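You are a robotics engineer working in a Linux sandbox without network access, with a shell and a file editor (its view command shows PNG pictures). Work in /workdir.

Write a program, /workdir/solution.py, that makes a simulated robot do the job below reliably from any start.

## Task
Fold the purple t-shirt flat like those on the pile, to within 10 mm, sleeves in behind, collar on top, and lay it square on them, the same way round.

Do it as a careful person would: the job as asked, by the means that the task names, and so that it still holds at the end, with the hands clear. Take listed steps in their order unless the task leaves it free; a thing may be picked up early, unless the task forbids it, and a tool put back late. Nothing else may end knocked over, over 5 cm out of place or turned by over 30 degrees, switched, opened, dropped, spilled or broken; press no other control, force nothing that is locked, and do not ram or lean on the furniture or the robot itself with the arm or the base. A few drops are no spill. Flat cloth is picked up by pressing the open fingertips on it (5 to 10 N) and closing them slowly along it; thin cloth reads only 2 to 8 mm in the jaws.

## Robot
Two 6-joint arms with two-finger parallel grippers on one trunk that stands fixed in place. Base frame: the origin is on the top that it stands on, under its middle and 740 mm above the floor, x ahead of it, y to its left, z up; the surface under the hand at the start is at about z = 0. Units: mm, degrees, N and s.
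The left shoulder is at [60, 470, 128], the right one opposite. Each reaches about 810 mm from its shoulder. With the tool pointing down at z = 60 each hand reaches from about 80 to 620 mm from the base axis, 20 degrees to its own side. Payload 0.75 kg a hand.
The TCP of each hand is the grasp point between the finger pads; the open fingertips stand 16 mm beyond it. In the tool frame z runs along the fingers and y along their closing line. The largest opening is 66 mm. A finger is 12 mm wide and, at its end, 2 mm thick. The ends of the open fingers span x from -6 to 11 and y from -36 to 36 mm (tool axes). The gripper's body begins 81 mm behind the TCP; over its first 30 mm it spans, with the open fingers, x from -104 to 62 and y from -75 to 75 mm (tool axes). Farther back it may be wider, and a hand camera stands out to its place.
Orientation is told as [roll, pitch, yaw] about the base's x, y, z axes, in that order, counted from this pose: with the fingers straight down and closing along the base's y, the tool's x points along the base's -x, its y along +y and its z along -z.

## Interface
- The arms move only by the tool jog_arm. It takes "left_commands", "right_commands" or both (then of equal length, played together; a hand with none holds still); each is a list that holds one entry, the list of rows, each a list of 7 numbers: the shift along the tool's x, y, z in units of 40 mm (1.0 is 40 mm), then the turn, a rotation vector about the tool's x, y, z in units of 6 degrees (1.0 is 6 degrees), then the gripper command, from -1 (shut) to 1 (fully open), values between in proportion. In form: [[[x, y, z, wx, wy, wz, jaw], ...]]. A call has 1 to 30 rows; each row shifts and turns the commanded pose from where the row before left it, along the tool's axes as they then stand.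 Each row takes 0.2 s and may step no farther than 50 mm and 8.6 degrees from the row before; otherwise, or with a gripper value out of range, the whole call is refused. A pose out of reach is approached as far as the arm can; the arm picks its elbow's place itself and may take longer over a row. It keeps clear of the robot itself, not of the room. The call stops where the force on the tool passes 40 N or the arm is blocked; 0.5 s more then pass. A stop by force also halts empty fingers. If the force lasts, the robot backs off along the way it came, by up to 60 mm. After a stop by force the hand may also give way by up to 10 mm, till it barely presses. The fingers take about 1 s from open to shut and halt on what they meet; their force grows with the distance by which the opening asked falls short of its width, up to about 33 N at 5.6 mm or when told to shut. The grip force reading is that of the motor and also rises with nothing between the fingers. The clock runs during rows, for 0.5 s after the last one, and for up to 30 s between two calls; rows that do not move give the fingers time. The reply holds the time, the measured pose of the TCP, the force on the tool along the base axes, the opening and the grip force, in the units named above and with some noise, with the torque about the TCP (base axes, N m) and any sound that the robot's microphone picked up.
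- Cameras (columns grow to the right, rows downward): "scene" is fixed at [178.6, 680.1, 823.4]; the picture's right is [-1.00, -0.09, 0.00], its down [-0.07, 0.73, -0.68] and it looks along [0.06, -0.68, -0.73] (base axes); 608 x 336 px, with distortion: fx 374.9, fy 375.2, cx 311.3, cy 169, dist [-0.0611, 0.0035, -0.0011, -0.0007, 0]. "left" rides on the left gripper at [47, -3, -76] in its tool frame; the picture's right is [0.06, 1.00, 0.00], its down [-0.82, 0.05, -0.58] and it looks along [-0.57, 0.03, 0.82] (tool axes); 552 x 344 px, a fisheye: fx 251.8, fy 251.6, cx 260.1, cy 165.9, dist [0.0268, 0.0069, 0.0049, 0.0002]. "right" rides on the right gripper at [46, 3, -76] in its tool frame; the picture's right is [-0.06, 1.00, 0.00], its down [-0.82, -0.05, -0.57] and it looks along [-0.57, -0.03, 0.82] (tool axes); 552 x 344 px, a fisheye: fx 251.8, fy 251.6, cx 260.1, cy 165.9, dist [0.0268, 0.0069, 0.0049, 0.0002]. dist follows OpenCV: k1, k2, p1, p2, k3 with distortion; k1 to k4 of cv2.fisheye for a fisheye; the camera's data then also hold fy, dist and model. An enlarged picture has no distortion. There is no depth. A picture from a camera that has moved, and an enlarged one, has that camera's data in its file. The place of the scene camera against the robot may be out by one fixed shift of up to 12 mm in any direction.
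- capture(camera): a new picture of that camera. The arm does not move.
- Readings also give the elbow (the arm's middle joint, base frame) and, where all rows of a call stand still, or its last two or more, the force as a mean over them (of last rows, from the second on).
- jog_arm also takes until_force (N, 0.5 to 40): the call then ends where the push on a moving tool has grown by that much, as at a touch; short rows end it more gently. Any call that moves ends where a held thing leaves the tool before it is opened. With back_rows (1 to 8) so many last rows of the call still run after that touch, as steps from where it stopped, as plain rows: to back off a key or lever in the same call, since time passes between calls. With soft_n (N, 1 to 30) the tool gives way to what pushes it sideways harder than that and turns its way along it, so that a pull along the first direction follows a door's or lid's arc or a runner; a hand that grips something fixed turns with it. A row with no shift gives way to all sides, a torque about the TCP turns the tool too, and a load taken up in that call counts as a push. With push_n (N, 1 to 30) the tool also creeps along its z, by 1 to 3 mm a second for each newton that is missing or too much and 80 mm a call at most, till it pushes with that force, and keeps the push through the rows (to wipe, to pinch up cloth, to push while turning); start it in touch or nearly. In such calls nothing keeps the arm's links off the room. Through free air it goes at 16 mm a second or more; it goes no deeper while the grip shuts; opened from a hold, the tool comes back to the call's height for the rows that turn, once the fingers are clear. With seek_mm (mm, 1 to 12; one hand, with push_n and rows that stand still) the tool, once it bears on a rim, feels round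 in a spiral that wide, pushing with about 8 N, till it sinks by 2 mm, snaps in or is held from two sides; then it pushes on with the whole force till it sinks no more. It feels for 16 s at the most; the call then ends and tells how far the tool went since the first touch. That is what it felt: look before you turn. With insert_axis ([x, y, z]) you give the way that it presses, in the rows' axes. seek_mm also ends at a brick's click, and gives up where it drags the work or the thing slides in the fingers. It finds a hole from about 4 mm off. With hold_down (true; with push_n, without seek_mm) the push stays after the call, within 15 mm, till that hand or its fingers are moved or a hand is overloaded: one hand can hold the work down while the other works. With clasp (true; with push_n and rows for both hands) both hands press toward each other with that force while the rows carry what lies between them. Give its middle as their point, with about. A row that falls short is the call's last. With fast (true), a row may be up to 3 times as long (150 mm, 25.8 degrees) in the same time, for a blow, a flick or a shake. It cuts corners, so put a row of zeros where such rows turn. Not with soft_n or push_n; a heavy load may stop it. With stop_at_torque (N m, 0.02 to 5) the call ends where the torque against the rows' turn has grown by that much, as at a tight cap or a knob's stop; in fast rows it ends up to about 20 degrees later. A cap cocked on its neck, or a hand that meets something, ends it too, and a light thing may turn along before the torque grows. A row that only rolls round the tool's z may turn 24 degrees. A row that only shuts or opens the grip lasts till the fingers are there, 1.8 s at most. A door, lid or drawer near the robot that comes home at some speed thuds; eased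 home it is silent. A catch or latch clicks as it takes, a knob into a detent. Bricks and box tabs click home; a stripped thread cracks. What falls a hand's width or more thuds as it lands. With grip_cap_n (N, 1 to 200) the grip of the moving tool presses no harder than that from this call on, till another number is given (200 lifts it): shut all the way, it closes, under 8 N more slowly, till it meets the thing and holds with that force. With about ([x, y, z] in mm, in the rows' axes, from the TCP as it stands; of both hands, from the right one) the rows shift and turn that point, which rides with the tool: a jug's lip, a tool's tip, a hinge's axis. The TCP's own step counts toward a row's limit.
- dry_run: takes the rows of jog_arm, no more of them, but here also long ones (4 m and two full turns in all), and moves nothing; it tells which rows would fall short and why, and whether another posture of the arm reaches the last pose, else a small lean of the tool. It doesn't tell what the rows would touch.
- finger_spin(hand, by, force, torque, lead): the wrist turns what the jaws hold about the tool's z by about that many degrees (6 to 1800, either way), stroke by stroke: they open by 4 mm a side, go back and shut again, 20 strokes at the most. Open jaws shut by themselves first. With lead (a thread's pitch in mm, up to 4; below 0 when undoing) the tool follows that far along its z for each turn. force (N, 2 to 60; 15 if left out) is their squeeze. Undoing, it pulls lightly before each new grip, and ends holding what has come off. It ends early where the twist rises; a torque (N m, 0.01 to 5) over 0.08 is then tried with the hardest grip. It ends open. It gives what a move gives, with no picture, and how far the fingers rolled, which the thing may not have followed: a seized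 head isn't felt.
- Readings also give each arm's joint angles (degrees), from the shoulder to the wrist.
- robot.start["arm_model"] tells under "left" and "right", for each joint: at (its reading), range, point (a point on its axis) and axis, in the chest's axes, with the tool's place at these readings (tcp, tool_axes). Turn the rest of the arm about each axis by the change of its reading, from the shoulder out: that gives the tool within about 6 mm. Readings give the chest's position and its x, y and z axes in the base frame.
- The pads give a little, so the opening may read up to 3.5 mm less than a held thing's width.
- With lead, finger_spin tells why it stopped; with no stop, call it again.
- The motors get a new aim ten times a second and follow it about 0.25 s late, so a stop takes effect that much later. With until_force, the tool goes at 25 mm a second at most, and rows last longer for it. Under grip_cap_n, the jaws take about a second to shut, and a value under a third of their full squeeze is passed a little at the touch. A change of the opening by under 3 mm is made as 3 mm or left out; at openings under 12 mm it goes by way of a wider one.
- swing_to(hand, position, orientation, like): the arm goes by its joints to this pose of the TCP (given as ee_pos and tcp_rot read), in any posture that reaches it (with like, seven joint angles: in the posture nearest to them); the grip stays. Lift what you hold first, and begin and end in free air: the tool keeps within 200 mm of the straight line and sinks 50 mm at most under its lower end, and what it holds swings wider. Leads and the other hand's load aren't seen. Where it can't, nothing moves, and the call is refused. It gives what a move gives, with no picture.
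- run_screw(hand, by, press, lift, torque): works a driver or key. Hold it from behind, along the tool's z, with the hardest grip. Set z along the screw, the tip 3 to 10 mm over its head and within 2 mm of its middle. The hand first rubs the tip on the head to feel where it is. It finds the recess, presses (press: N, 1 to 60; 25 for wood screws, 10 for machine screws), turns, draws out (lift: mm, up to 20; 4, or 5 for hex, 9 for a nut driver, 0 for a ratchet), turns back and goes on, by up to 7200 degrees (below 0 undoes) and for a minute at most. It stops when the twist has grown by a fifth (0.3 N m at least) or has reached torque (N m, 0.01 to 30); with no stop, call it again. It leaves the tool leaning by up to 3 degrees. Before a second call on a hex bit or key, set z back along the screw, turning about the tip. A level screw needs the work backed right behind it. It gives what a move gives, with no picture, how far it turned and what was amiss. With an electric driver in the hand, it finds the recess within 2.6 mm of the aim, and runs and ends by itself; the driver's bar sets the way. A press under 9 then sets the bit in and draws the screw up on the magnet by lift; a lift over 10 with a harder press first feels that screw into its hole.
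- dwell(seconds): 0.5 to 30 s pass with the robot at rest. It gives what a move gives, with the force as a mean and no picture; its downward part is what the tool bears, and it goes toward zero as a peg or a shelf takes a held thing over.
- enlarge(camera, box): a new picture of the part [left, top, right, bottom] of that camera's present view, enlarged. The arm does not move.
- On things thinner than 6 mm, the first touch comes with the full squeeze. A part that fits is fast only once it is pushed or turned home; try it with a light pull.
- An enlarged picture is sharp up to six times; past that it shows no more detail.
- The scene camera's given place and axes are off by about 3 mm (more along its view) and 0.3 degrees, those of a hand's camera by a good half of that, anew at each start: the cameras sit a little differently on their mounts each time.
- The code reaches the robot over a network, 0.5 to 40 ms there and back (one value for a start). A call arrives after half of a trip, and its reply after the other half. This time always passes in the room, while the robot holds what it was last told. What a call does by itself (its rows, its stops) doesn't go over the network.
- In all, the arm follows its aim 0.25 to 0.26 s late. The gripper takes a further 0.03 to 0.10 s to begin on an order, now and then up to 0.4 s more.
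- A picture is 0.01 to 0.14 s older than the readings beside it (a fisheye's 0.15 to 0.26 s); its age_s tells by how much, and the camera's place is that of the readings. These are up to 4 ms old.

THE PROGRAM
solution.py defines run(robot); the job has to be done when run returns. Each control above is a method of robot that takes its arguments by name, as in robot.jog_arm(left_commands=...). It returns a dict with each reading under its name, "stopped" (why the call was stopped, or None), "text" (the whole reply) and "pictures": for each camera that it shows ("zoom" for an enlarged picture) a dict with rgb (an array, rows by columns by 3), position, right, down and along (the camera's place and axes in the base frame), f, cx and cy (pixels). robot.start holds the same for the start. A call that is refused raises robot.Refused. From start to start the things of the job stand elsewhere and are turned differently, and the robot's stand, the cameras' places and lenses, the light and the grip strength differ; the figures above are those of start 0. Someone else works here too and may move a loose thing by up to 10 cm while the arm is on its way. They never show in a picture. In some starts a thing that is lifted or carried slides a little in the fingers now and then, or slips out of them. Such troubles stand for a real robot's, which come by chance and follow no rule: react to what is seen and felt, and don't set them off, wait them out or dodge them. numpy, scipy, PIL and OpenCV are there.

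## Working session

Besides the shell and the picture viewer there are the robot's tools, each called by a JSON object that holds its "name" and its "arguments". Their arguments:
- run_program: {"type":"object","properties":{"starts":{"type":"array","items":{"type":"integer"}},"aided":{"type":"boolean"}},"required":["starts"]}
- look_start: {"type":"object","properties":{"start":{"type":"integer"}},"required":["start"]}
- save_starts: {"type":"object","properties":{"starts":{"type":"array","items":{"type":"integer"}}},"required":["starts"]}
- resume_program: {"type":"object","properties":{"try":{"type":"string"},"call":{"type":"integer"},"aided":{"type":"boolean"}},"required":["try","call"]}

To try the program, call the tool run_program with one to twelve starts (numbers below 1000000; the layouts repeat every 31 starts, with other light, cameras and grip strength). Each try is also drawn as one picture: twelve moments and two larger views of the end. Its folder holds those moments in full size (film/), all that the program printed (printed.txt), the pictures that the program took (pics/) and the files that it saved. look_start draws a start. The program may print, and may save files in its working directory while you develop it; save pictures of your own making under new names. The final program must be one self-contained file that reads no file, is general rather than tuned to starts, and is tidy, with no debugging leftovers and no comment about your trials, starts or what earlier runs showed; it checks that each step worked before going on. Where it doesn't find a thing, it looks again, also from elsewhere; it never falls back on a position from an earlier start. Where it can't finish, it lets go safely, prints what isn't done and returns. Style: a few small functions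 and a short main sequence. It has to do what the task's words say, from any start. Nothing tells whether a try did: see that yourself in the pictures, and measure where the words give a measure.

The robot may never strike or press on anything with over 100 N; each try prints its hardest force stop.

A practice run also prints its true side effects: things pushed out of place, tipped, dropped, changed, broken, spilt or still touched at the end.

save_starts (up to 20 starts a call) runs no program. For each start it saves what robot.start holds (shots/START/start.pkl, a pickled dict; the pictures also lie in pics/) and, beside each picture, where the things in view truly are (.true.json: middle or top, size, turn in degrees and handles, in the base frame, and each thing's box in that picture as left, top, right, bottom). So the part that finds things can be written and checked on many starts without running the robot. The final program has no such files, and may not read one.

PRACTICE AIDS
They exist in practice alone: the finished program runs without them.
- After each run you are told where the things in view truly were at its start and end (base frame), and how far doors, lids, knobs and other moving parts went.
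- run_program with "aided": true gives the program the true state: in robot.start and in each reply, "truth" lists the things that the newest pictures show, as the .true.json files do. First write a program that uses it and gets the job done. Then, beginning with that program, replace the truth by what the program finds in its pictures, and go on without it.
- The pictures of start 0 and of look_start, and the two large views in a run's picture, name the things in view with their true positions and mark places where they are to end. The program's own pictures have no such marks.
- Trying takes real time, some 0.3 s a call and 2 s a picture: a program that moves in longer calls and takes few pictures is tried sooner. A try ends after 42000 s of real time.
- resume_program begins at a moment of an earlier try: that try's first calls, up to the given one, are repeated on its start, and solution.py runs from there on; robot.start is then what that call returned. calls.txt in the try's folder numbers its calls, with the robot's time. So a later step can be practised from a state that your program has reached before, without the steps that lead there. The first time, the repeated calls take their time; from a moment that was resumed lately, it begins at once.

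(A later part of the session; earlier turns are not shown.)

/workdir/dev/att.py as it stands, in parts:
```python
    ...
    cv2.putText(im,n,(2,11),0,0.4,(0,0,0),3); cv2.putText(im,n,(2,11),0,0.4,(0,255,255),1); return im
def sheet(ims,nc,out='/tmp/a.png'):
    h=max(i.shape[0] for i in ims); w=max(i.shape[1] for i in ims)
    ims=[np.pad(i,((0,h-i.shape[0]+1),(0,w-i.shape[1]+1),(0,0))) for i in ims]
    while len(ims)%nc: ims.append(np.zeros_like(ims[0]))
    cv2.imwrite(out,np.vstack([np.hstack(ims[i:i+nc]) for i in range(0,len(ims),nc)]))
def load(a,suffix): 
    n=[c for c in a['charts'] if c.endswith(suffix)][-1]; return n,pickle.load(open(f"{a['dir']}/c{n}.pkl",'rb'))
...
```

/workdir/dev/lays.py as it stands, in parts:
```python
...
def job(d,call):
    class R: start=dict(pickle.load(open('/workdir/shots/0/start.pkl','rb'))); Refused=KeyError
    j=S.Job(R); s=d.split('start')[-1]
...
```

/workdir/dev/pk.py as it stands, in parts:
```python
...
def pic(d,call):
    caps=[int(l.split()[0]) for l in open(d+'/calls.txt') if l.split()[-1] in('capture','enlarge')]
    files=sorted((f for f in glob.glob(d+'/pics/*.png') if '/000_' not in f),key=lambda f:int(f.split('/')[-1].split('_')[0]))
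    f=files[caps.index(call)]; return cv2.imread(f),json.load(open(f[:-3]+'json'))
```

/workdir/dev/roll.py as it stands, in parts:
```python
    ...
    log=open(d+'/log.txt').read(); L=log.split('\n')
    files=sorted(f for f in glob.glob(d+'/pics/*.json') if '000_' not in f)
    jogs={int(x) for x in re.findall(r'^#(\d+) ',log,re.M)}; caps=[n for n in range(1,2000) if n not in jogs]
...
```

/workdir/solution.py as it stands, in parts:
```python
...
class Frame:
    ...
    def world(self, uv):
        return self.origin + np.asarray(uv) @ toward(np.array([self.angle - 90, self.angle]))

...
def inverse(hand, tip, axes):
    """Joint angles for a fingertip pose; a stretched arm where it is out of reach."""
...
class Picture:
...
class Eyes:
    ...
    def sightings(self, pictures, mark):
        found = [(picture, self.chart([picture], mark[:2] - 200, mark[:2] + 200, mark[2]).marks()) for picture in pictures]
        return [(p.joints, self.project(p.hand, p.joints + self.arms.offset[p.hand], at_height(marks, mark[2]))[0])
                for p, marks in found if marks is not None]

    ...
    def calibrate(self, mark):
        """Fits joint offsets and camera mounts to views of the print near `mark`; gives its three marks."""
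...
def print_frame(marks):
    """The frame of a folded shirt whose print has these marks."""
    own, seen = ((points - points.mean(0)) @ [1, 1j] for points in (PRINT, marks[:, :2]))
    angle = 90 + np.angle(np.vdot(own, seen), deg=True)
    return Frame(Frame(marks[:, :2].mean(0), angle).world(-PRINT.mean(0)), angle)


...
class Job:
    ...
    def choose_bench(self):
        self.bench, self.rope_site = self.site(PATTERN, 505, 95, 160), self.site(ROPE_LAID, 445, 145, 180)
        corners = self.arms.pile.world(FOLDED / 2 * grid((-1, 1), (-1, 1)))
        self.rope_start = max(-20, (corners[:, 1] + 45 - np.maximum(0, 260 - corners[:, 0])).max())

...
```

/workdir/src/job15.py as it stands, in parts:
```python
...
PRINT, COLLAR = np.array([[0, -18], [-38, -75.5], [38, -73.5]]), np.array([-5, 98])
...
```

View /workdir/runs/039_start104/film.png

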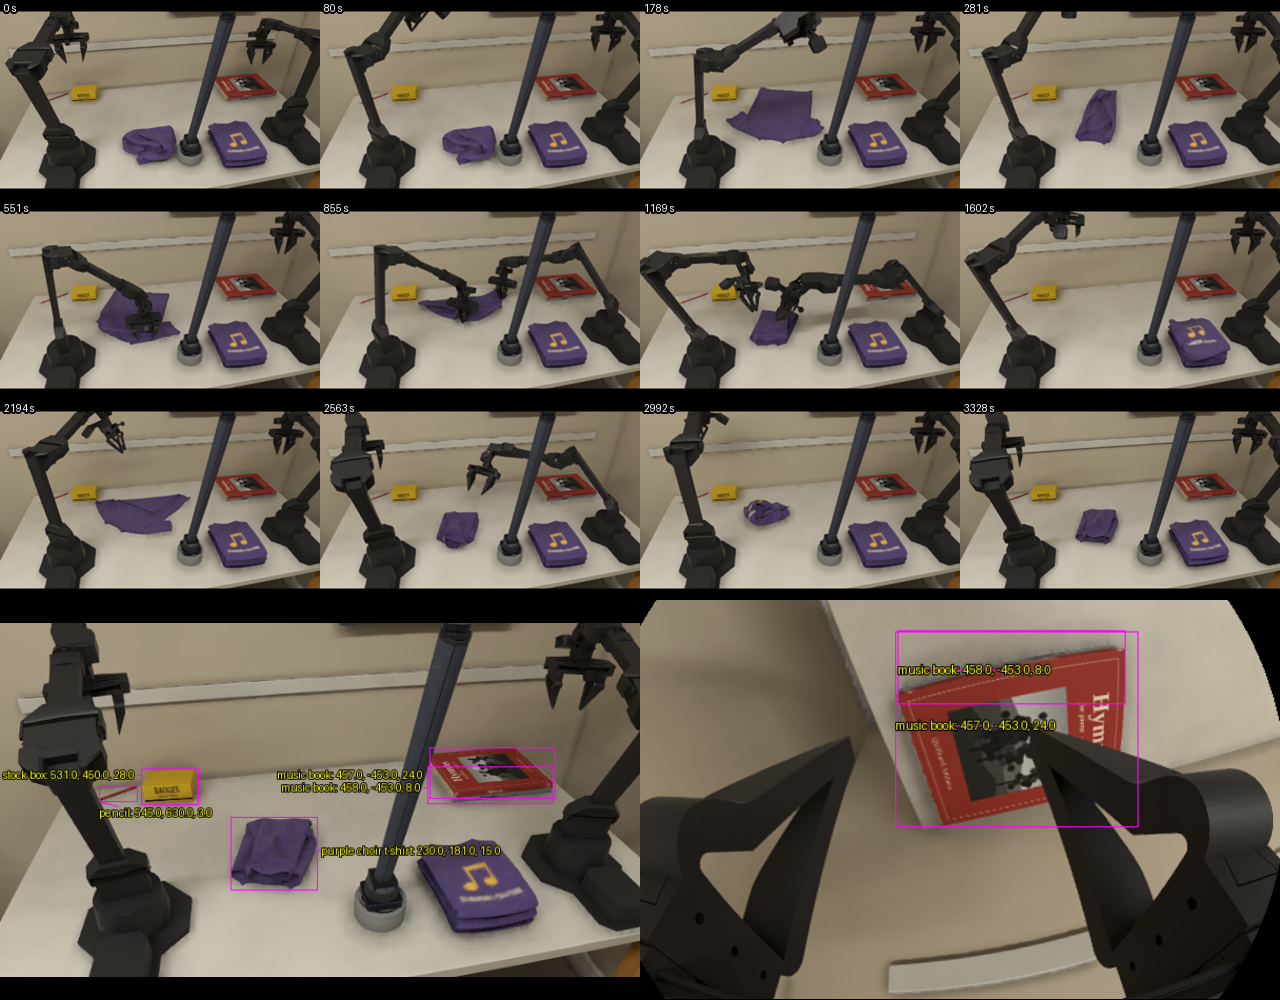

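View /workdir/runs/039_start110/film.png

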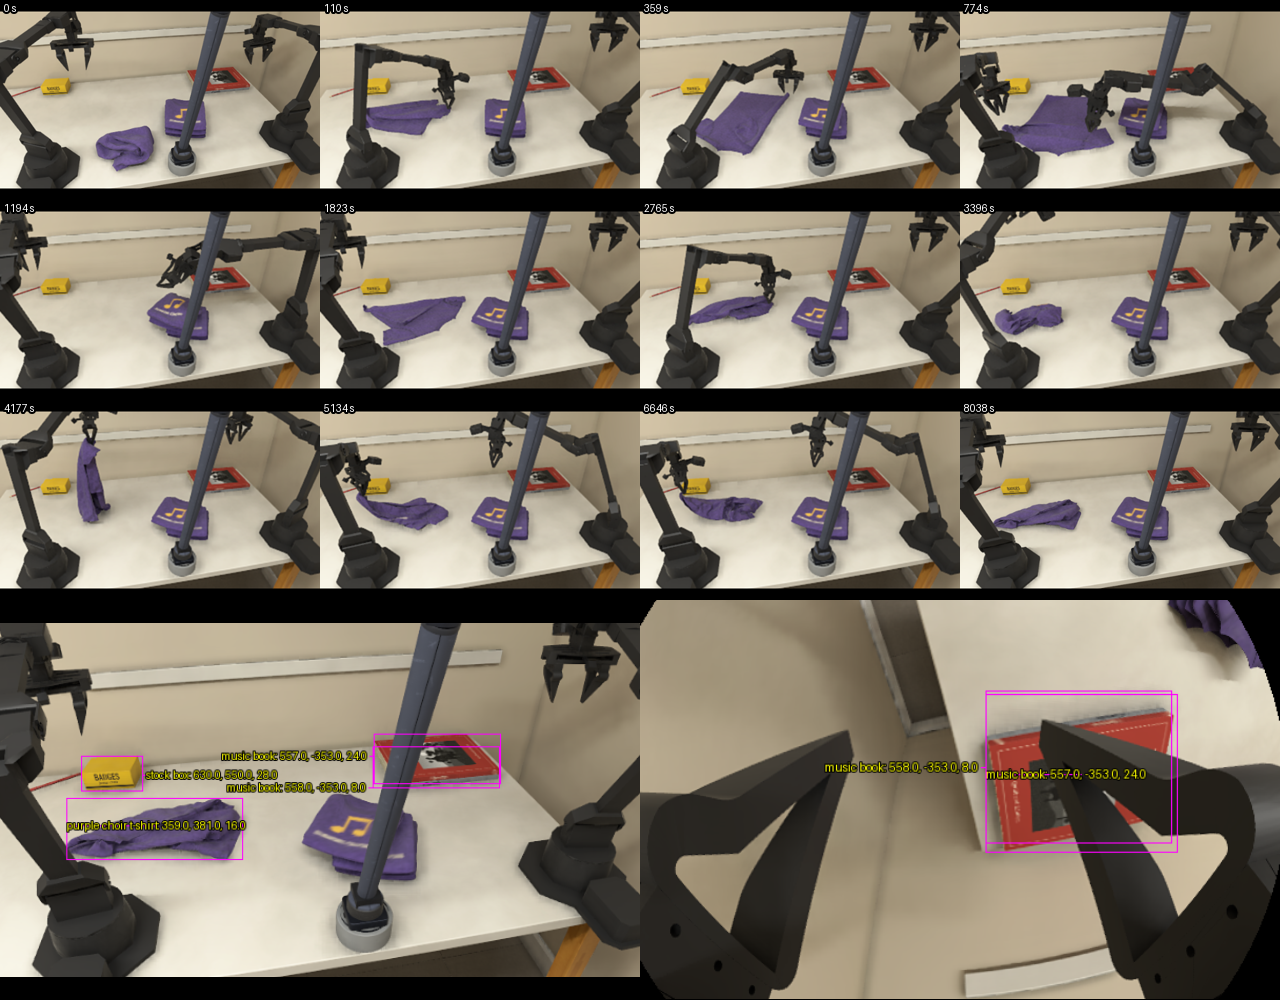

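```bash
cd /workdir/runs/039_start104; ls pics | head -6; cat pics/$(ls pics | grep json | head -1); echo; python3 - <<'E'
import glob,re,json
calls=[l.split() for l in open('calls.txt')]
pics=sorted(glob.glob('pics/*.json'),key=lambda p:int(re.findall(r'\d+',p)[0]))
caps=[c for c in calls if c[3]=='capture']
print(len(pics),len(caps))
m={c[0]:p for c,p in zip(caps,pics[-len(caps):])}
out=[];t0=0
for c in calls[:260]:
    t=float(c[1])
    out.append(f"[{c[0]}:{m[c[0]].split('_')[1][0].upper()}@{t:.0f}]" if c[3]=='capture' else f"{t-t0:.1f}")
    t0=t
print(' '.join(out))
E
cat /workdir/dev/sim.py
```

```text
000_left.json
000_left.png
000_right.json
000_right.png
000_scene.json
000_scene.png
{"position": [284.2, 419.6, 388.3], "right": [-0.0641, 0.998, 0.0038], "down": [0.8259, 0.0508, 0.5616], "along": [0.5602, 0.0392, -0.8274], "f": 251.8, "cx": 260.1, "cy": 165.9, "fy": 251.6, "dist": [0.0268, 0.0069, 0.0049, 0.0002], "model": "fisheye", "age_s": 0.207}
339 336
4.4 [2:R@4] 2.3 [4:R@7] 6.6 0.8 [7:L@14] 1.5 3.3 [10:L@19] 3.3 [12:L@22] 2.9 [14:L@25] 2.7 [16:L@28] 4.1 [18:L@32] 3.1 [20:L@35] 2.7 [22:L@38] 2.3 [24:L@40] 4.7 [26:R@45] 2.9 [28:R@48] 3.5 [30:R@51] 4.6 [32:R@56] 2.3 [34:R@58] 3.5 [36:R@62] 2.9 [38:R@64] 3.1 [40:R@68] 2.5 [42:R@70] 2.7 [44:R@73] 7.0 0.7 [47:L@80] 2.1 [49:L@83] 3.8 [51:L@86] 5.0 1.3 2.2 6.5 1.7 1.9 2.3 [59:L@107] 2.1 [61:L@110] 2.1 [63:L@112] 3.5 1.3 2.1 6.5 3.1 1.1 [70:R@129] 2.6 1.1 2.1 2.9 1.1 0.9 3.5 1.9 4.3 [80:L@150] 2.1 [82:L@152] 5.9 1.3 2.1 4.7 1.1 4.8 1.9 3.9 [91:L@178] 2.3 [93:L@180] 7.0 0.7 1.9 1.9 2.7 [99:L@194] 2.1 [101:L@196] 5.2 1.5 2.1 2.1 1.9 2.8 [108:L@212] 2.1 [110:L@214] 2.1 [112:L@216] 7.1 2.0 1.5 2.1 2.1 1.9 2.3 [120:L@235] 2.7 [122:L@238] 1.9 [124:L@240] 5.1 1.1 2.6 2.1 1.9 3.3 [131:L@256] 1.9 [133:L@258] 1.5 [135:L@259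] 7.1 2.7 1.8 2.1 1.9 1.9 2.5 [143:L@279] 1.7 [145:L@281] 6.9 3.3 1.3 2.2 3.9 1.9 5.0 [153:R@306] 2.3 [155:R@308] 5.1 [157:R@313] 2.0 [159:R@315] 4.5 [161:L@319] 1.9 [163:L@321] 3.1 [165:L@324] 1.7 [167:L@326] 6.3 [169:R@332] 6.2 1.3 2.2 4.5 5.3 4.7 6.7 3.8 3.9 6.1 [180:L@377] 1.7 [182:L@379] 6.5 1.3 [185:L@387] 3.7 1.3 2.1 6.6 1.7 1.9 3.0 [193:L@407] 2.1 [195:L@409] 5.6 1.3 2.2 6.7 3.1 1.1 [202:R@429] 2.4 1.2 2.1 3.0 0.9 3.1 2.1 3.3 [211:L@447] 4.2 [213:L@451] 4.4 1.4 2.1 6.5 2.7 2.3 [220:R@471] 2.4 1.0 2.0 3.1 1.2 0.9 3.1 1.9 3.3 [230:L@490] 2.3 [232:L@492] 4.6 1.3 2.1 4.0 5.7 2.2 3.7 [240:L@516] 1.8 [242:L@517] 5.2 1.8 2.1 4.1 4.8 1.9 4.3 [250:L@542] 1.6 [252:L@543] 6.7 1.3 1.9 2.5 [257:L@556] 3.3 [259:L@559] 5.2
"""kinematic stand-in with a flat painted table: python sim.py START"""
import sys,os,pickle,json,importlib.util,numpy as np,cv2
sys.path.insert(0,'/workdir/dev'); import lib
from lib import A,Ro,R0,SH
S_clip=lambda s,a,b:s.S.Frame(A([505.,110]),161).world(np.c_[s.S.PATTERN[:,0].clip(-92,92),s.S.PATTERN[:,1].clip(a,b)])
class Sim:
    class Refused(Exception): pass
    def __init__(s,n,S):
        s.S=S; s.start=pickle.load(open(f'/workdir/shots/{n}/start.pkl','rb')); s.start['truth']=json.load(open(f'/workdir/shots/{n}/pics/000_scene.true.json'))['things']
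        s.r=dict(s.start); s.P={h:list(lib.pose(s.r,h)) for h in SH}; s.rng=np.random.default_rng(n)
        s.d={h:np.r_[0,0,0,s.rng.uniform(-4,4,3)] for h in SH}; s.log=[]
        s.mount={h:(s.P[h][1].T@(c['position']-s.P[h][0]),s.P[h][1].T@np.c_[c['right'],c['down'],c['along']]) for h,c in s.start['pictures'].items() if h in SH}
        t=max([t for t in s.start['truth'] if 'folded' in t['name']] or [dict(centre=[110,-190,52],yaw=-90)],key=lambda t:t['centre'][2]); s.pile=S.Frame(A(t['centre'][:2]),t['yaw']+90)
        s.shapes=[A([t for t in s.start['truth'] if 'choir' in t['name']][0]['corners'])[:,:2]]
        F=S.Frame; P=S.PATTERN; box=lambda a,b,c,d:A([[a,c],[b,c],[b,d],[a,d]],float); f=F(A([505.,110]),161); g=F(A([190.,230]),-21)
        rope=[A([[345,520],[290,200],[340,90],[400,250]],float)]; tri=[F(A([627.,236]),207).world(np.c_[P[:,0],P[:,1].clip(200,500)])]
        clip=lambda a,b,c=0:[f.world(np.c_[P[:,0].clip(a,b),P[:,1].clip(c,500)])]
        s.script=[rope,tri,clip(-300,300)]; s.clip=clip; s.tail=True
        s.tri=F(A([520.,60]),140)
        if os.environ.get('FLAT'): s.shapes=clip(-300,300); s.script=[]; s.d={h:np.zeros(6) for h in SH}
    def jog_arm(s,**k):
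        r=dict(s.r); r['text']=''; s.log.append(k)
        for h in SH:
            for row in k.get(h+'_commands',[[]])[0]:
                assert np.linalg.norm(row[:3])*40<=50 and np.linalg.norm(row[3:6])*6<=8.6 and abs(row[6])<=1,row
                p,R=s.P[h]; s.P[h]=[p+R@row[:3]*40,R@Ro.from_rotvec(A(row[3:6])*6,degrees=True).as_matrix()]
                if not lib.ok(h,*s.P[h],0): s.bad=getattr(s,'bad',0)+1; (s.bad<4) and print('   sim: unreachable',h,s.P[h][0].round(),lib.ik(h,*s.P[h]))
                r[h+'_finger_gap']=max(8,33*(row[6]+1))
            r[h+'_ee_pos']=s.P[h][0].round(1).tolist(); r[h+'_tcp_rot']=Ro.from_matrix(s.P[h][1]@R0).as_euler('xyz',degrees=True).round(1).tolist()
        if any(s.r[h+'_finger_gap']<9<r[h+'_finger_gap'] for h in SH) and s.script: s.shapes=s.script.pop(0)
        elif not s.script and any(s.r[h+'_finger_gap']<9<r[h+'_finger_gap'] for h in SH):
            import traceback; fr=sys._getframe(); L={}
            while fr: L[fr.f_code.co_name]=fr.f_locals; fr=fr.f_back
            if 'fold_corner' in L: s.shapes=s.clip(-92,300) if L['fold_corner']['side']<0 else s.clip(-92,92)
            if 'fold_side' in L: s.shapes=s.clip(-92,300)
            if 'fold_half' in L: s.shapes=s.clip(-92,92,205)
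            if 'fold_down' in L: s.shapes=[A(s.clip(-92,92)[0]*0+S_clip(s,0,222))]
            if 'transfer' in L or 'carry_over' in L: s.shapes=[]
            if 'take_back' in L: raise TimeoutError('done')
        r['time']+=0.5+0.2*max(len(k.get(h+'_commands',[[]])[0]) for h in SH); s.r=r; return r
    def enlarge(s,**k): return {}
    def capture(s,camera):
        if camera=='scene': return {}
        h=camera; p,R=s.P[h]; t,R=s.S.forward(h,s.S.inverse(h,p+16*R[:,2],R)+s.d[h]); p=t-16*R[:,2]
        c=dict(s.start['pictures'][h]); c['position']=p+R@s.mount[h][0]; c['right'],c['down'],c['along']=(R@s.mount[h][1]).T
        im=np.full((344*2,552*2,3),(200,190,170),np.uint8)
        def poly(P,z,col):
            P=np.concatenate([np.linspace(a,b,12) for a,b in zip(P,np.roll(P,-1,0))]); u=lib.project(c,np.c_[P,np.full(len(P),z)])
            cv2.fillPoly(im,[((u*2+.5)*16).astype(np.int32)],col,cv2.LINE_AA,4)
        box=lambda a,b,v=0:s.pile.world(A([[-a,v-b],[a,v-b],[a,v+b],[-a,v+b]]))
        for P in s.shapes: poly(P,3,(90,60,130))
        poly(box(94,114),62,(90,60,130)); poly(box(20,22,-19),62,(220,170,60)); poly(box(67,5,-74),62,(210,200,210))
        c['rgb']=cv2.resize(im,(552,344),interpolation=cv2.INTER_AREA); return {'pictures':{h:c}}
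def load():
    sp=importlib.util.spec_from_file_location('sol','/workdir/solution.py'); S=importlib.util.module_from_spec(sp); sys.modules['sol']=S; sp.loader.exec_module(S); return S
if __name__=='__main__':
    n=int(sys.argv[1]); os.system(f'rm -rf /tmp/m_start{n}'); os.makedirs(f'/tmp/m_start{n}'); os.chdir(f'/tmp/m_start{n}')
    S=load(); m=Sim(n,S); S.run(m); print(m.d)
```

```bash
cd /workdir; grep -h -B1 -A1 "out of reach" runs/03[0-7]*/log.txt 2>/dev/null | grep -v "cloth is out" | cut -c1-420 | grep -i reach | head -20; cat src/dbg.py; python3 -c "
import pickle
s=pickle.load(open('shots/11/start.pkl','rb'))
for h in('left','right'): print([j['range'] for j in s['arm_model'][h]['joints']] if 'joints' in s['arm_model'][h] else s['arm_model'][h])
"
```

```text
#270 touch<pinch<take<lay_by_shoulders t=494.4 dt=1.3 real=1 | l p=[172, 369, 58] F=[1, 1, 2] gap=41.0 | r p=[104, 155, 50] F=[0, 2, 2] gap=42.5 left hand out of reach, approached as far as the arm can: row 4 (row 4: the arm would meet the robot's body; short by 6.0 mm and 0.0 degrees)
TROUBLE a pose was out of reach
#962 touch<pinch<take<lay_by_shoulders t=1791.6 dt=1.1 real=4 | l p=[188, 361, 31] F=[0, 0, 2] gap=43.2 | r p=[120, 63, 26] F=[0, 2, 1] gap=42.1 left hand out of reach, approached as far as the arm can: row 3 (row 3: the arm would meet the robot's body; short by 4.0 mm and 0.0 degrees)
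The cloth is thick here: a pose was out of reach
#963 pinch<take<lay_by_shoulders<unfold t=1792.3 dt=0.7 real=7 | l p=[188, 361, 31] F=[1, 0, 2] gap=43.2 | r p=[118, 60, 17] F=[0, 4, 12] gap=42.1 left hand out of reach, approached as far as the arm can: row 1 (row 1: the arm would meet the robot's body; short by 15.0 mm and 2.0 degrees)
The cloth is thick here: a pose was out of reach
#1239 touch<pinch<take<lay_by_shoulders t=2326.6 dt=0.9 real=1 | l p=[167, 350, 38] F=[1, -1, 2] gap=43.2 | r p=[106, 94, 27] F=[-1, -4, 1] gap=42.1 left hand out of reach, approached as far as the arm can: row 2 (row 2: the arm would meet the robot's body; short by 8.0 mm and 0.0 degrees)
The cloth is thick here: a pose was out of reach
#1240 pinch<take<lay_by_shoulders<unfold t=2327.3 dt=0.7 real=2 | l p=[167, 350, 38] F=[0, -1, 2] gap=43.2 | r p=[110, 101, 19] F=[0, -7, 0] gap=42.1 left hand out of reach, approached as far as the arm can: row 1 (row 1: the arm would meet the robot's body; short by 8.0 mm and 1.0 degrees)
The cloth is thick here: a pose was out of reach
#152 touch<pinch<take<lay_by_shoulders t=285.4 dt=7.4 real=4 | l p=[170, 377, 88] F=[1, 0, 1] gap=43.6 | r p=[74, 178, 95] F=[0, -7, 0] gap=42.2 left hand out of reach, approached as far as the arm can: row 30 (row 30: the arm would meet the robot's body; short by 9.0 mm and 4.0 degrees)
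TROUBLE a pose was out of reach
#1152 touch<pinch<take<lay_by_shoulders t=2117.9 dt=5.7 real=3 | l p=[182, 394, 94] F=[2, 2, 2] gap=41.4 | r p=[79, 202, 89] F=[0, -4, 2] gap=41.4 left hand out of reach, approached as far as the arm can: row 22 (row 22: the arm would meet the robot's body; short by 24.0 mm and 0.0 degrees)
TROUBLE a pose was out of reach
#1870 recover<unfold<attempt t=3520.2 dt=2.0 real=1 | l p=[254, 197, 525] F=[-2, 3, -4] gap=63.5 left hand out of reach, approached as far as the arm can: row 3 (row 3: the arm is stretched; short by 4.0 mm and 0.0 degrees)
TROUBLE 2 a pose was out of reach
#4648 rise<release<lay<lay_by_corners t=8772.7 dt=1.6 real=12 | l p=[430, 347, 64] F=[0, 0, -3] gap=30.5 | r p=[449, -6, 58] F=[-4, -4, 1] gap=30.2 right hand out of reach, approached as far as the arm can: row 5 (row 5: the arm is stretched; short by 6.0 mm and 0.0 degrees)
TROUBLE a pose was out of reach
#4665 follow<lay<lay_by_hem t=8806.5 dt=2.0 real=14 | l p=[129, 386, 483] F=[1, -1, 1] gap=2.8 | r p=[34, 86, 459] F=[0, -5, -4] gap=3.2 left hand out of reach, approached as far as the arm can: row 5 (row 5: joint 5 at its end (1 is at the shoulder); short by 11.0 mm and 7.0 degrees)
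TROUBLE a pose was out of reach

# ================================================================ development only
import sys as _sys, os as _os, time as _time, pickle as _pickle, traceback as _tb
np.set_printoptions(precision=1, suppress=True, linewidth=200)
class Spy:
    def __init__(s, robot):
        s.robot, s.start, s.Refused = robot, robot.start, robot.Refused
        s.n, s.t, s.truth, s.charts, s.arms = 0, robot.start['time'], robot.start.get('truth'), 0, None
    def thing(s, name):
        c = [t for t in s.truth or [] if name in t['name']]
        return max(c, key=lambda t: t['centre'][2]) if c else None
    def __getattr__(s, name):
        def call(**k):
            t = _time.time(); r = getattr(s.robot, name)(**k); s.n += 1
            if r.get('truth'):
                new = {x['name'] for x in r['truth']}
                s.truth = r['truth'] + [x for x in s.truth or [] if x['name'] not in new]
            if name == 'jog_arm':
                who = '<'.join(f.name for f in _tb.extract_stack()[-3:-7:-1] if f.name not in ('run', 'job'))
                msg = f"#{s.n} {who} t={r['time']:.1f} dt={r['time']-s.t:.1f} real={_time.time()-t:.0f}"
                for h in HANDS:
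                    if h + '_commands' in k:
                        msg += f" | {h[0]} p={np.round(r[h+'_ee_pos']).astype(int).tolist()} F={np.round(r[h+'_wrist_force']).astype(int).tolist()} gap={r[h+'_finger_gap']}"
                extra = [l for l in r['text'].split('\n') if not l.startswith(('left_', 'right_', 'time', 'chest', 'stops so far', 'left joints', 'right joints'))]
                print(msg, *extra, flush=True); s.t = r['time']
            return r
        return call
SPY = None
def show(chart, name, marks=(), lines=()):
    SPY.charts += 1
    name = f'{SPY.charts:02d}_{name}'
    sh = SPY.thing('choir')
    _pickle.dump(dict(corner=chart.corner, rgb=chart.rgb, seen=chart.seen, truth=sh, pile=SPY.thing('folded'), call=SPY.n,
                      marks=[np.array(m) for m in marks], lines=[np.array(l) for l in lines]), open(f'c{name}.pkl', 'wb'))
    print(f'== chart {name} after call {SPY.n}', {k: np.round(v, 2).tolist() for k, v in (sh or {}).items() if k in ('own_corners', 'neck', 'lies_open', 'top_z', 'centre')}, flush=True)
def start_no(): return int(_os.getcwd().split('start')[-1].split('_')[0])
main = run
def run(robot):
    global SPY
    out = _sys.stdout; _sys.stdout = open('log.txt', 'w', buffering=1); SPY = Spy(robot); print(_time.ctime())
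    try: job(SPY)
    except Exception: _tb.print_exc(file=_sys.stdout)
    print('END', _time.ctime()); _sys.stdout = out
def save(j):
    d = {k: v for k, v in j.__dict__.items() if k not in ("arms", "eyes", "hands", "mishaps")}
    a = {k: v for k, v in j.arms.__dict__.items() if k not in ('robot', 'reply')}
    conv = lambda x: {k: (('F', v.origin, v.angle) if isinstance(v, Frame) else v) for k, v in x.items()}
    _pickle.dump((conv(d), conv(a), j.eyes.mount), open(f's{SPY.n}.state', 'wb'))
def restore(j, path):
    d, a, j.eyes.mount = _pickle.load(open(path, 'rb'))
    conv = lambda x: {k: (Frame(*v[1:]) if isinstance(v, tuple) and v[0] == 'F' else v) for k, v in x.items()}
    j.__dict__.update(conv(d)); j.arms.__dict__.update(conv(a))
def snap(tag, *cams):
    for c in cams:
        SPY.capture(camera=c); print(f'   snap {tag} {c} {SPY.n}')
def side_views(j, middle, level, tag):
    hand = 'right' if middle[1] < 0 else 'left'; rng = np.random.default_rng(1); place, turn = j.eyes.mount[hand]; n = 6000
    target = np.append(middle, level); az = rng.uniform(0, 360, n)
    cam = target + at_height(toward(az) * rng.uniform(230, 300, n)[:, None], rng.uniform(60, 130, n)); sight = target - cam
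    axes = rot("ZYZ", bearing(sight), np.degrees(np.arccos(sight[:, 2] / norm(sight))), rng.uniform(-180, 180, n)) @ rot("X", np.full(n, -24.0)) @ turn.T
    tips = cam - axes @ place; q, cost = j.arms.strain(hand, tips, axes, room=30)
    ok = (cost == 0) & (tips[:, 2] > level + 45) & (q[:, 2] > 38) & (q[:, 2] < 150) & ((axes @ turn)[:, 2, 1] < -0.7)
    if not ok.any(): return
    q, az = q[ok], az[ok]; first = np.argmin(abs(q[:, 3]) + abs(q[:, 5])); second = np.argmax(np.minimum(abs(wrap(az - az[first])), 80) - 0.1 * abs(q[:, 3]))
    for k in (first, second):
        up = j.hands.shifted(hand, q[k], [0, 0, 130])
        try:
            j.arms.plan(j.arms.others_away({hand: [up]}), {hand: OPEN}); j.arms.plan({hand: [q[k]]}); j.arms.plan(rows=2); j.arms.play()
            snap(tag, hand); j.arms.plan({hand: [up]})
        except Exception as e: print('side view', e)
    j.arms.play()
T0 = _time.time()
MINUTES = 700
def clock(less=0):
    if _time.time() - T0 > 60 * (MINUTES - less): raise TimeoutError('time cap')
def peek(point):
    c = SPY.start['pictures']['scene']; d = np.asarray(point) - c['position']; z = d @ c['along']
    u, v = c['cx'] + c['f'] * (d @ c['right']) / z, c['cy'] + c['f'] * (d @ c['down']) / z
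    box = [int(np.clip(x, 0, m)) for x, m in zip((u - 85, v - 60, u + 85, v + 60), (607, 335, 607, 335))]
    try: SPY.enlarge(camera='scene', box=box); print(f'   snap peek zoom {SPY.n}')
    except Exception as e: print('peek', e)

def resumed(robot, run, chart, call=None):
    """a Job and the Shirt as they were at that chart of that try"""
    import glob
    n = start_no(); c = _pickle.load(open(glob.glob(f'/workdir/runs/{run}_start{n}/c{chart}_*.pkl')[0], 'rb'))
    now = robot.start; robot.start = robot.robot.start if False else dict(now, pictures=_pickle.load(open(f"/workdir/shots/{n}/start.pkl", "rb"))["pictures"])
    j = Job(robot); restore(j, f"/workdir/runs/{run}_start{n}/s{call or c['call']}.state")
    line = c['lines'][0]; k = np.linalg.lstsq(np.c_[np.ones(len(line)), OUTLINE], line, rcond=None)[0]
    class B: frame = Frame(k[0], float(bearing(k[2])))
    B.warp = np.linalg.lstsq(shape_terms(OUTLINE), line - B.frame.world(OUTLINE), rcond=None)[0]
    shirt = Shirt(Chart(c['corner'], c['rgb'], c['seen']), B); shirt.frame, shirt.warp = B.frame, B.warp
    return j, shirt

def who():
    m = dict(let_trail='loosen', lay_by_corners='corners', lay_by_shoulders='shoulders', smooth='smooth', lay_by_hem='hem', fold_sleeve='sleeve', fold_corner='corner', retry='missed', find_shirt='heap')
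    return next((m[f.name] for f in _tb.extract_stack()[::-1] if f.name in m), 'look')
def profile(shirt):
    try: print("profile", [shirt.reach(side, (20, 80, 150, 215, 280, 340, 385)).astype(int).tolist() for side in (-1, 1)])
    except Trouble: pass
{'at': [0.17, -18.2, 0.0, 98.91, -0.01, 100.33, 0.17], 'range': [[-175.0, 175.0], [-104.0, 70.0], [0.0, 0.0], [2.0, 178.0], [-175.0, 175.0], [-105.0, 126.0], [-175.0, 175.0]], 'point': [[60.0, 470.0, -48.0], [60.0, 470.0, 0.0], [60.0, 470.0, 0.0], [22.9, 470.1, 303.6], [220.2, 469.5, 335.9], [318.9, 469.2, 352.0], [317.0, 469.3, 247.3]], 'axis': [[0.0, 0.0, -1.0], [0.003, 1.0, 0.0], [0.0, 0.0, 0.0], [0.003, 1.0, 0.0], [-0.9869, 0.0029, -0.1614], [0.003, 1.0, 0.0002], [0.0182, -0.0002, 0.9998]], 'slides': [False, False, False, False, False, False, False], 'tcp': [315.4, 469.3, 152.3], 'tool_axes': [[-0.9998, -0.0008, 0.0174], [-0.0008, 1.0, 0.0003], [-0.0174, 0.0002, -0.9998]]}
{'at': [0.11, -3.67, 0.0, 99.34, -0.14, 85.55, 0.08], 'range': [[-175.0, 175.0], [-104.0, 70.0], [0.0, 0.0], [2.0, 178.0], [-175.0, 175.0], [-105.0, 126.0], [-175.0, 175.0]], 'point': [[60.0, -470.0, -48.0], [60.0, -470.0, 0.0], [60.0, -470.0, 0.0], [100.2, -469.9, 303.2], [299.3, -469.5, 283.5], [398.8, -469.3, 273.6], [396.5, -469.6, 168.8]], 'axis': [[0.0, 0.0, 1.0], [-0.0019, 1.0, 0.0], [0.0, 0.0, 0.0], [-0.0019, 1.0, 0.0], [0.9951, 0.0019, -0.0989], [-0.0022, 1.0, -0.0024], [-0.0214, -0.0024, -0.9998]], 'slides': [False, False, False, False, False, False, False], 'tcp': [394.6, -469.8, 73.9], 'tool_axes': [[-0.9998, 0.0001, 0.0206], [0.0001, 1.0, -0.0024], [-0.0206, -0.0024, -0.9998]]}
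```

```bash
cd /workdir/dev; cp ../solution.py /workdir/src/final15.py; cat > rp.py <<'E'
import sys,glob,re,json,pickle,os,importlib.util,numpy as np,cv2
np.set_printoptions(precision=1,suppress=True,linewidth=200)
def mod(path='/workdir/src/final15.py'):
    sp=importlib.util.spec_from_file_location('sol',path); S=importlib.util.module_from_spec(sp); sys.modules['sol']=S; sp.loader.exec_module(S); return S
S=mod(os.environ.get('SOL','/workdir/src/final15.py'))
class Run:
    def __init__(s,run,n):
        s.d=d=f'/workdir/runs/{run}_start{n}'
        class R: start=dict(pickle.load(open('/workdir/shots/0/start.pkl','rb'))); Refused=KeyError
        s.j=j=S.Job(R)
        s.calls={int(l.split()[0]):(float(l.split()[1]),l.split()[3]) for l in open(d+'/calls.txt')}
        caps=[c for c in s.calls if s.calls[c][1]=='capture']
        pics=sorted(glob.glob(d+'/pics/*.json'),key=lambda p:int(os.path.basename(p).split('_')[0]))[3:]
        s.file=dict(zip(caps,pics)); s.caps=caps
        f=f'/tmp/cal{run}_{n}.pkl'
        if not os.path.exists(f):
            k=next(i for i,c in enumerate(caps) if 'left' in s.file[c])
            note=j.eyes.chart([s.pic(c) for c in caps[:k]],(-300,-600),(700,30),50).note(); mark=np.append(note,50)
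            P=[s.pic(c) for c in caps[k:k+22]]; e=next(i for i in range(1,22) if P[i].hand=='left' and P[i-1].hand=='right'); P=P[:e]
            j.eyes.sight_print=lambda h,m:j.eyes.sightings([p for p in P if p.hand==h],m)
            marks=j.eyes.calibrate(mark); pickle.dump((marks,j.arms.offset,j.eyes.mount),open(f,'wb'))
        marks,j.arms.offset,j.eyes.mount=pickle.load(open(f,'rb'))
        j.arms.pile,j.arms.pile_top=S.print_frame(marks),marks[:,2].mean()+3; j.choose_bench()
    M=None
    def joints(s,c):
        if Run.M is None:
            class R: start=dict(pickle.load(open('/workdir/shots/0/start.pkl','rb'))); Refused=KeyError
            Run.M=S.Job(R).eyes.mount
        J=json.load(open(s.file[c])); h='left' if 'left' in s.file[c] else 'right'
        ax=np.c_[J['right'],J['down'],J['along']]@Run.M[h][1].T; u,_,v=np.linalg.svd(ax); ax=u@v
        return h,S.inverse(h,J['position']-ax@Run.M[h][0],ax)
    def pic(s,c):
        return S.Picture(*s.joints(c),cv2.imread(s.file[c][:-4]+'png')[...,::-1].copy())
    def groups(s):
        G=[]
        for c in s.caps:
            if G and c-G[-1][-1]<=3 and ('left' in s.file[c])==('left' in s.file[G[-1][-1]]): G[-1].append(c)
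            else: G.append([c])
        return G
    def chart(s,g,z=3,mask=True):
        a=s.j.arms; p=a.pile
        if not mask: a.pile=None
        c=s.j.eyes.chart([s.pic(c) for c in g],(-100,-350),(720,800),z); a.pile=p; return c
def draw(ch,text,lines=(),sc=.4):
    im=ch.rgb[...,::-1].copy()
    for l in lines: cv2.polylines(im,[((np.asarray(l)-ch.corner)/2)[:,::-1].round().astype(np.int32)],True,(0,255,0),2)
    im=cv2.resize(im[::-1,::-1],None,fx=sc,fy=sc,interpolation=cv2.INTER_AREA); cv2.putText(im,text,(2,11),0,.4,(0,255,255),1); return im
def sheet(ims,n):
    ims=ims+[0*ims[0]]*(-len(ims)%n); cv2.imwrite('/tmp/a.png',np.vstack([np.hstack(ims[i:i+n]) for i in range(0,len(ims),n)]))
BOX=S.FOLDED/2*[[1,1],[1,-1],[-1,-1],[-1,1]]
if __name__=='__main__':
    r=Run(sys.argv[1],sys.argv[2]); j=r.j; print(j.arms.pile,j.arms.pile_top,j.arms.offset,j.bench,j.rope_site,j.rope_start)
    t0,t1=map(float,sys.argv[3:5]); ims=[]
    for g in r.groups():
        t=r.calls[g[0]][0]
        if t0<=t<=t1: ims.append(draw(r.chart(g,mask=False),f'{g[0]} {r.joints(g[0])[0][0]}{len(g)} {t:.0f}s',[j.arms.pile.world(BOX)]))
    sheet(ims[:56],7)
E
python3 rp.py 039 104 0 1; python3 rp.py 039 110 70 1250
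```

```text
Frame(origin=array([  12.1, -192.1]), angle=np.float64(-2.0707802155181554)) 60.60409690187771 {'left': array([ 0.1,  0.1,  0.4, -1.2,  0.7,  2.7]), 'right': array([ 0.2, -0.2, -0.1,  2.1, -0.3, -1.1])} Frame(origin=array([505.,  95.]), angle=160) Frame(origin=array([445., 145.]), angle=180) -20
Frame(origin=array([237.9, -73.1]), angle=np.float64(-15.101691664531614)) 64.79967650666038 {'left': array([ 1.4, -0.4, -0.1, -1.2,  3.7,  1.2]), 'right': array([ 2.9, -0.5,  0.7, -5.3, -2. ,  0.4])} Frame(origin=array([505., 190.]), angle=160) Frame(origin=array([445., 240.]), angle=180) 33.288164081630605Traceback (most recent call last):
  File "/workdir/dev/rp.py", line 57, in <module>
    sheet(ims[:56],7)
    ~~~~~^^^^^^^^^^^^
  File "/workdir/dev/rp.py", line 49, in sheet
    ims=ims+[0*ims[0]]*(-len(ims)%n); cv2.imwrite('/tmp/a.png',np.vstack([np.hstack(ims[i:i+n]) for i in range(0,len(ims),n)]))
               ~~~^^^
IndexError: list index out of range
```

View /tmp/a.png

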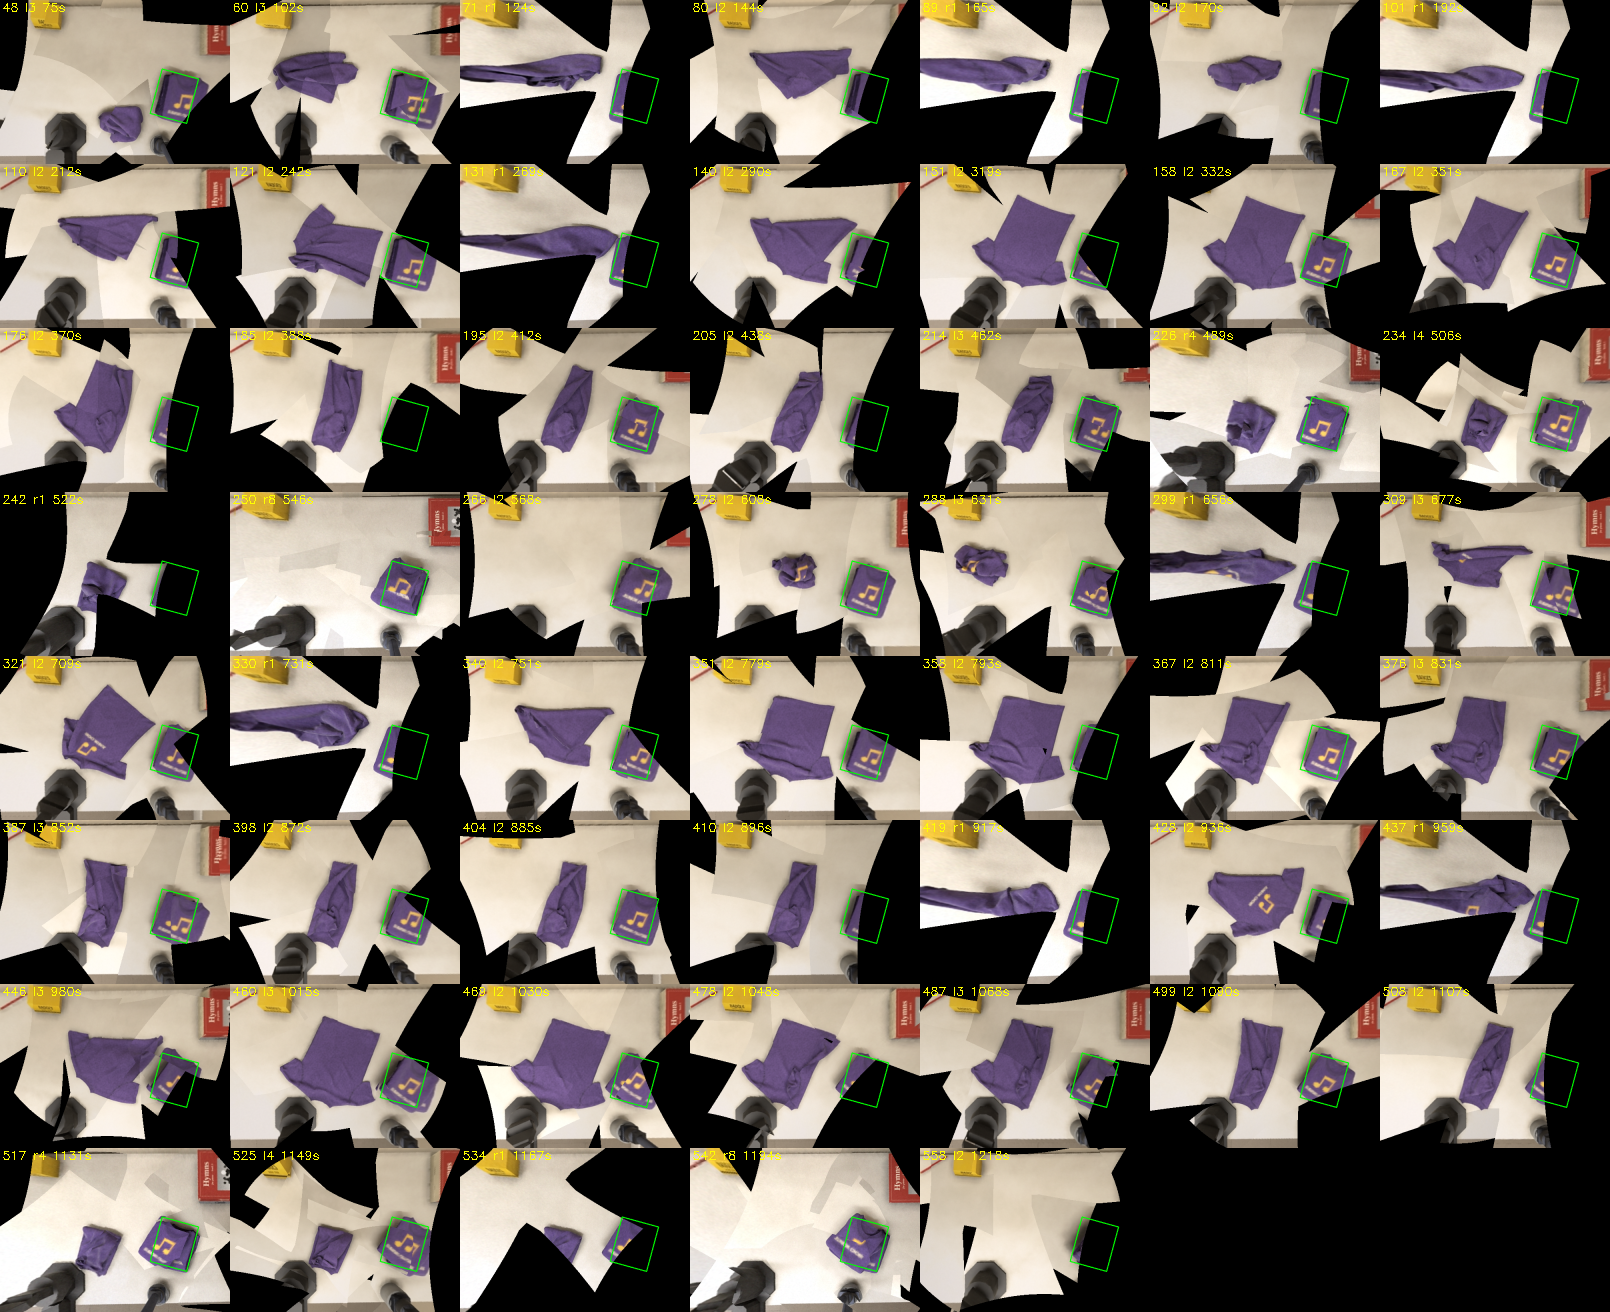

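```bash
cd /workdir/dev; cat > t38.py <<'E'
from rp import *
r=Run('039','110'); j=r.j; mark=np.append(j.arms.pile.world(S.PRINT[0]),j.arms.pile_top-3)
for c in r.caps:
    if 46<c<900:
        m=j.eyes.chart([r.pic(c)],mark[:2]-200,mark[:2]+200,mark[2]).marks()
        if m is not None: f=S.print_frame(m); print(c,f.origin.round(),round(f.angle),end=' | ')
print()
r=Run('039','104'); j=r.j; t0=0
for c,(t,k) in r.calls.items():
    if c>1300 or 143<c<182: print(f"[{c}:{r.joints(c)[0][0]}@{t:.0f}{r.joints(c)[1].round() if r.joints(c)[0]=='right' else ''}]" if k=='capture' else f"{t-t0:.1f}",end=' ')
    t0=t
E
python3 t38.py; python3 rp.py 039 104 2780 3400; ls ../runs/039_start104/film
```

```text
64 [238. -72.] -13 | 123 [238. -73.] -13 | 158 [239. -52.] -31 | 167 [243. -58.] -23 | 197 [243. -58.] -23 | 226 [244. -62.] -25 | 228 [240. -61.] -26 | 230 [243. -59.] -24 | 232 [246. -58.] -24 | 234 [243. -57.] -22 | 238 [241. -57.] -23 | 250 [249. -29.] -22 | 254 [262. -53.] -26 | 256 [268. -23.] -24 | 260 [278. -61.] -30 | 264 [266. -49.] -27 | 280 [242. -58.] -23 | 353 [242. -58.] -23 | 367 [242. -58.] -23 | 391 [245. -56.] -30 | 404 [242. -59.] -23 | 406 [242. -59.] -23 | 464 [245. -33.] -35 | 517 [244. -35.] -37 | 519 [245. -37.] -39 | 521 [242. -37.] -38 | 523 [244. -34.] -37 | 531 [246. -35.] -35 | 544 [245. -25.] -43 | 550 [273. -29.] -38 | 552 [276. -38.] -38 | 556 [252. -37.] -41 | 640 [243. -32.] -40 | 670 [242. -34.] -36 | 
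1.7 [145:l@281] 6.9 3.3 1.3 2.2 3.9 1.9 5.0 [153:r@306[ 104.   17.   50.  -43.  112. -133.]] 2.3 [155:r@308[  67.   -9.   73.   -1.  116. -112.]] 5.1 [157:r@313[ 99. -43. 109.  35.  93.  84.]] 2.0 [159:r@315[137.  -9.  97.   4.  88. 115.]] 4.5 [161:l@319] 1.9 [163:l@321] 3.1 [165:l@324] 1.7 [167:l@326] 6.3 [169:r@332[ 63.  26.  75.  27.  25. 153.]] 6.2 1.3 2.2 4.5 5.3 4.7 6.7 3.8 3.9 6.1 [180:l@377] 1.7 4.9 1.5 4.1 1.1 8.9 6.5 0.9 1.9 4.9 [1310:l@2992] 4.5 [1312:l@2997] 2.1 [1314:l@2999] 3.8 1.3 2.1 6.5 1.7 1.9 2.5 [1322:l@3019] 2.7 [1324:l@3022] 2.5 [1326:l@3024] 4.9 1.1 2.1 6.6 3.1 2.8 [1333:r@3045[ 57.  26.  47.   3.  98. -20.]] 2.8 1.1 2.1 3.3 1.1 0.9 3.3 2.1 3.9 [1343:l@3065] 2.7 [1345:l@3068] 5.6 1.3 2.6 4.6 4.8 1.9 4.1 [1353:l@3093] 2.7 [1355:l@3096] 2.7 [1357:l@3098] 6.6 1.9 1.9 2.5 1.3 2.1 2.9 [1365:l@3118] 3.1 [1367:l@3121] 3.3 [1369:l@3124] 5.1 1.3 2.1 2.1 1.9 3.5 [1376:l@3140] 2.9 [1378:l@3143] 2.3 [1380:l@3145] 3.4 1.3 2.1 2.2 1.9 2.5 [1387:l@3158] 2.3 [1389:l@3161] 5.2 1.1 2.1 2.1 2.0 3.9 [1396:l@3177] 2.3 [1398:l@3180] 6.9 3.8 1.1 2.1 2.4 2.1 3.0 [1406:l@3201] 2.1 [1408:l@3203] 1.6 [1410:l@3205] 7.5 2.7 1.3 2.1 3.1 1.9 3.9 [1418:r@3227[ 71. -53. 113.  43.  92.  93.]] 5.9 [1420:r@3233[  66.  -13.   88.  -17.   98. -112.]] 3.3 [1422:r@3236[ 151.   20.   78.  -67.  114. -114.]] 1.4 0.9 1.2 0.8 0.7 1.7 0.9 0.7 0.8 1.5 0.7 1.1 1.6 0.7 1.7 1.5 0.7 1.6 1.5 6.5 1.0 4.3 1.3 3.2 1.5 4.3 4.4 1.3 3.0 1.5 4.5 4.5 1.4 3.7 1.5 4.3 4.4 1.1 3.3 1.6 4.5 1.5 1.5 Frame(origin=array([  12.1, -192.1]), angle=np.float64(-2.0707802155181554)) 60.60409690187771 {'left': array([ 0.1,  0.1,  0.4, -1.2,  0.7,  2.7]), 'right': array([ 0.2, -0.2, -0.1,  2.1, -0.3, -1.1])} Frame(origin=array([505.,  95.]), angle=160) Frame(origin=array([445., 145.]), angle=180) -20
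00_0s.png
01_80s.png
02_178s.png
03_281s.png
04_551s.png
05_855s.png
06_1169s.png
07_1602s.png
08_2194s.png
09_2563s.png
10_2992s.png
11_3328s.png
```

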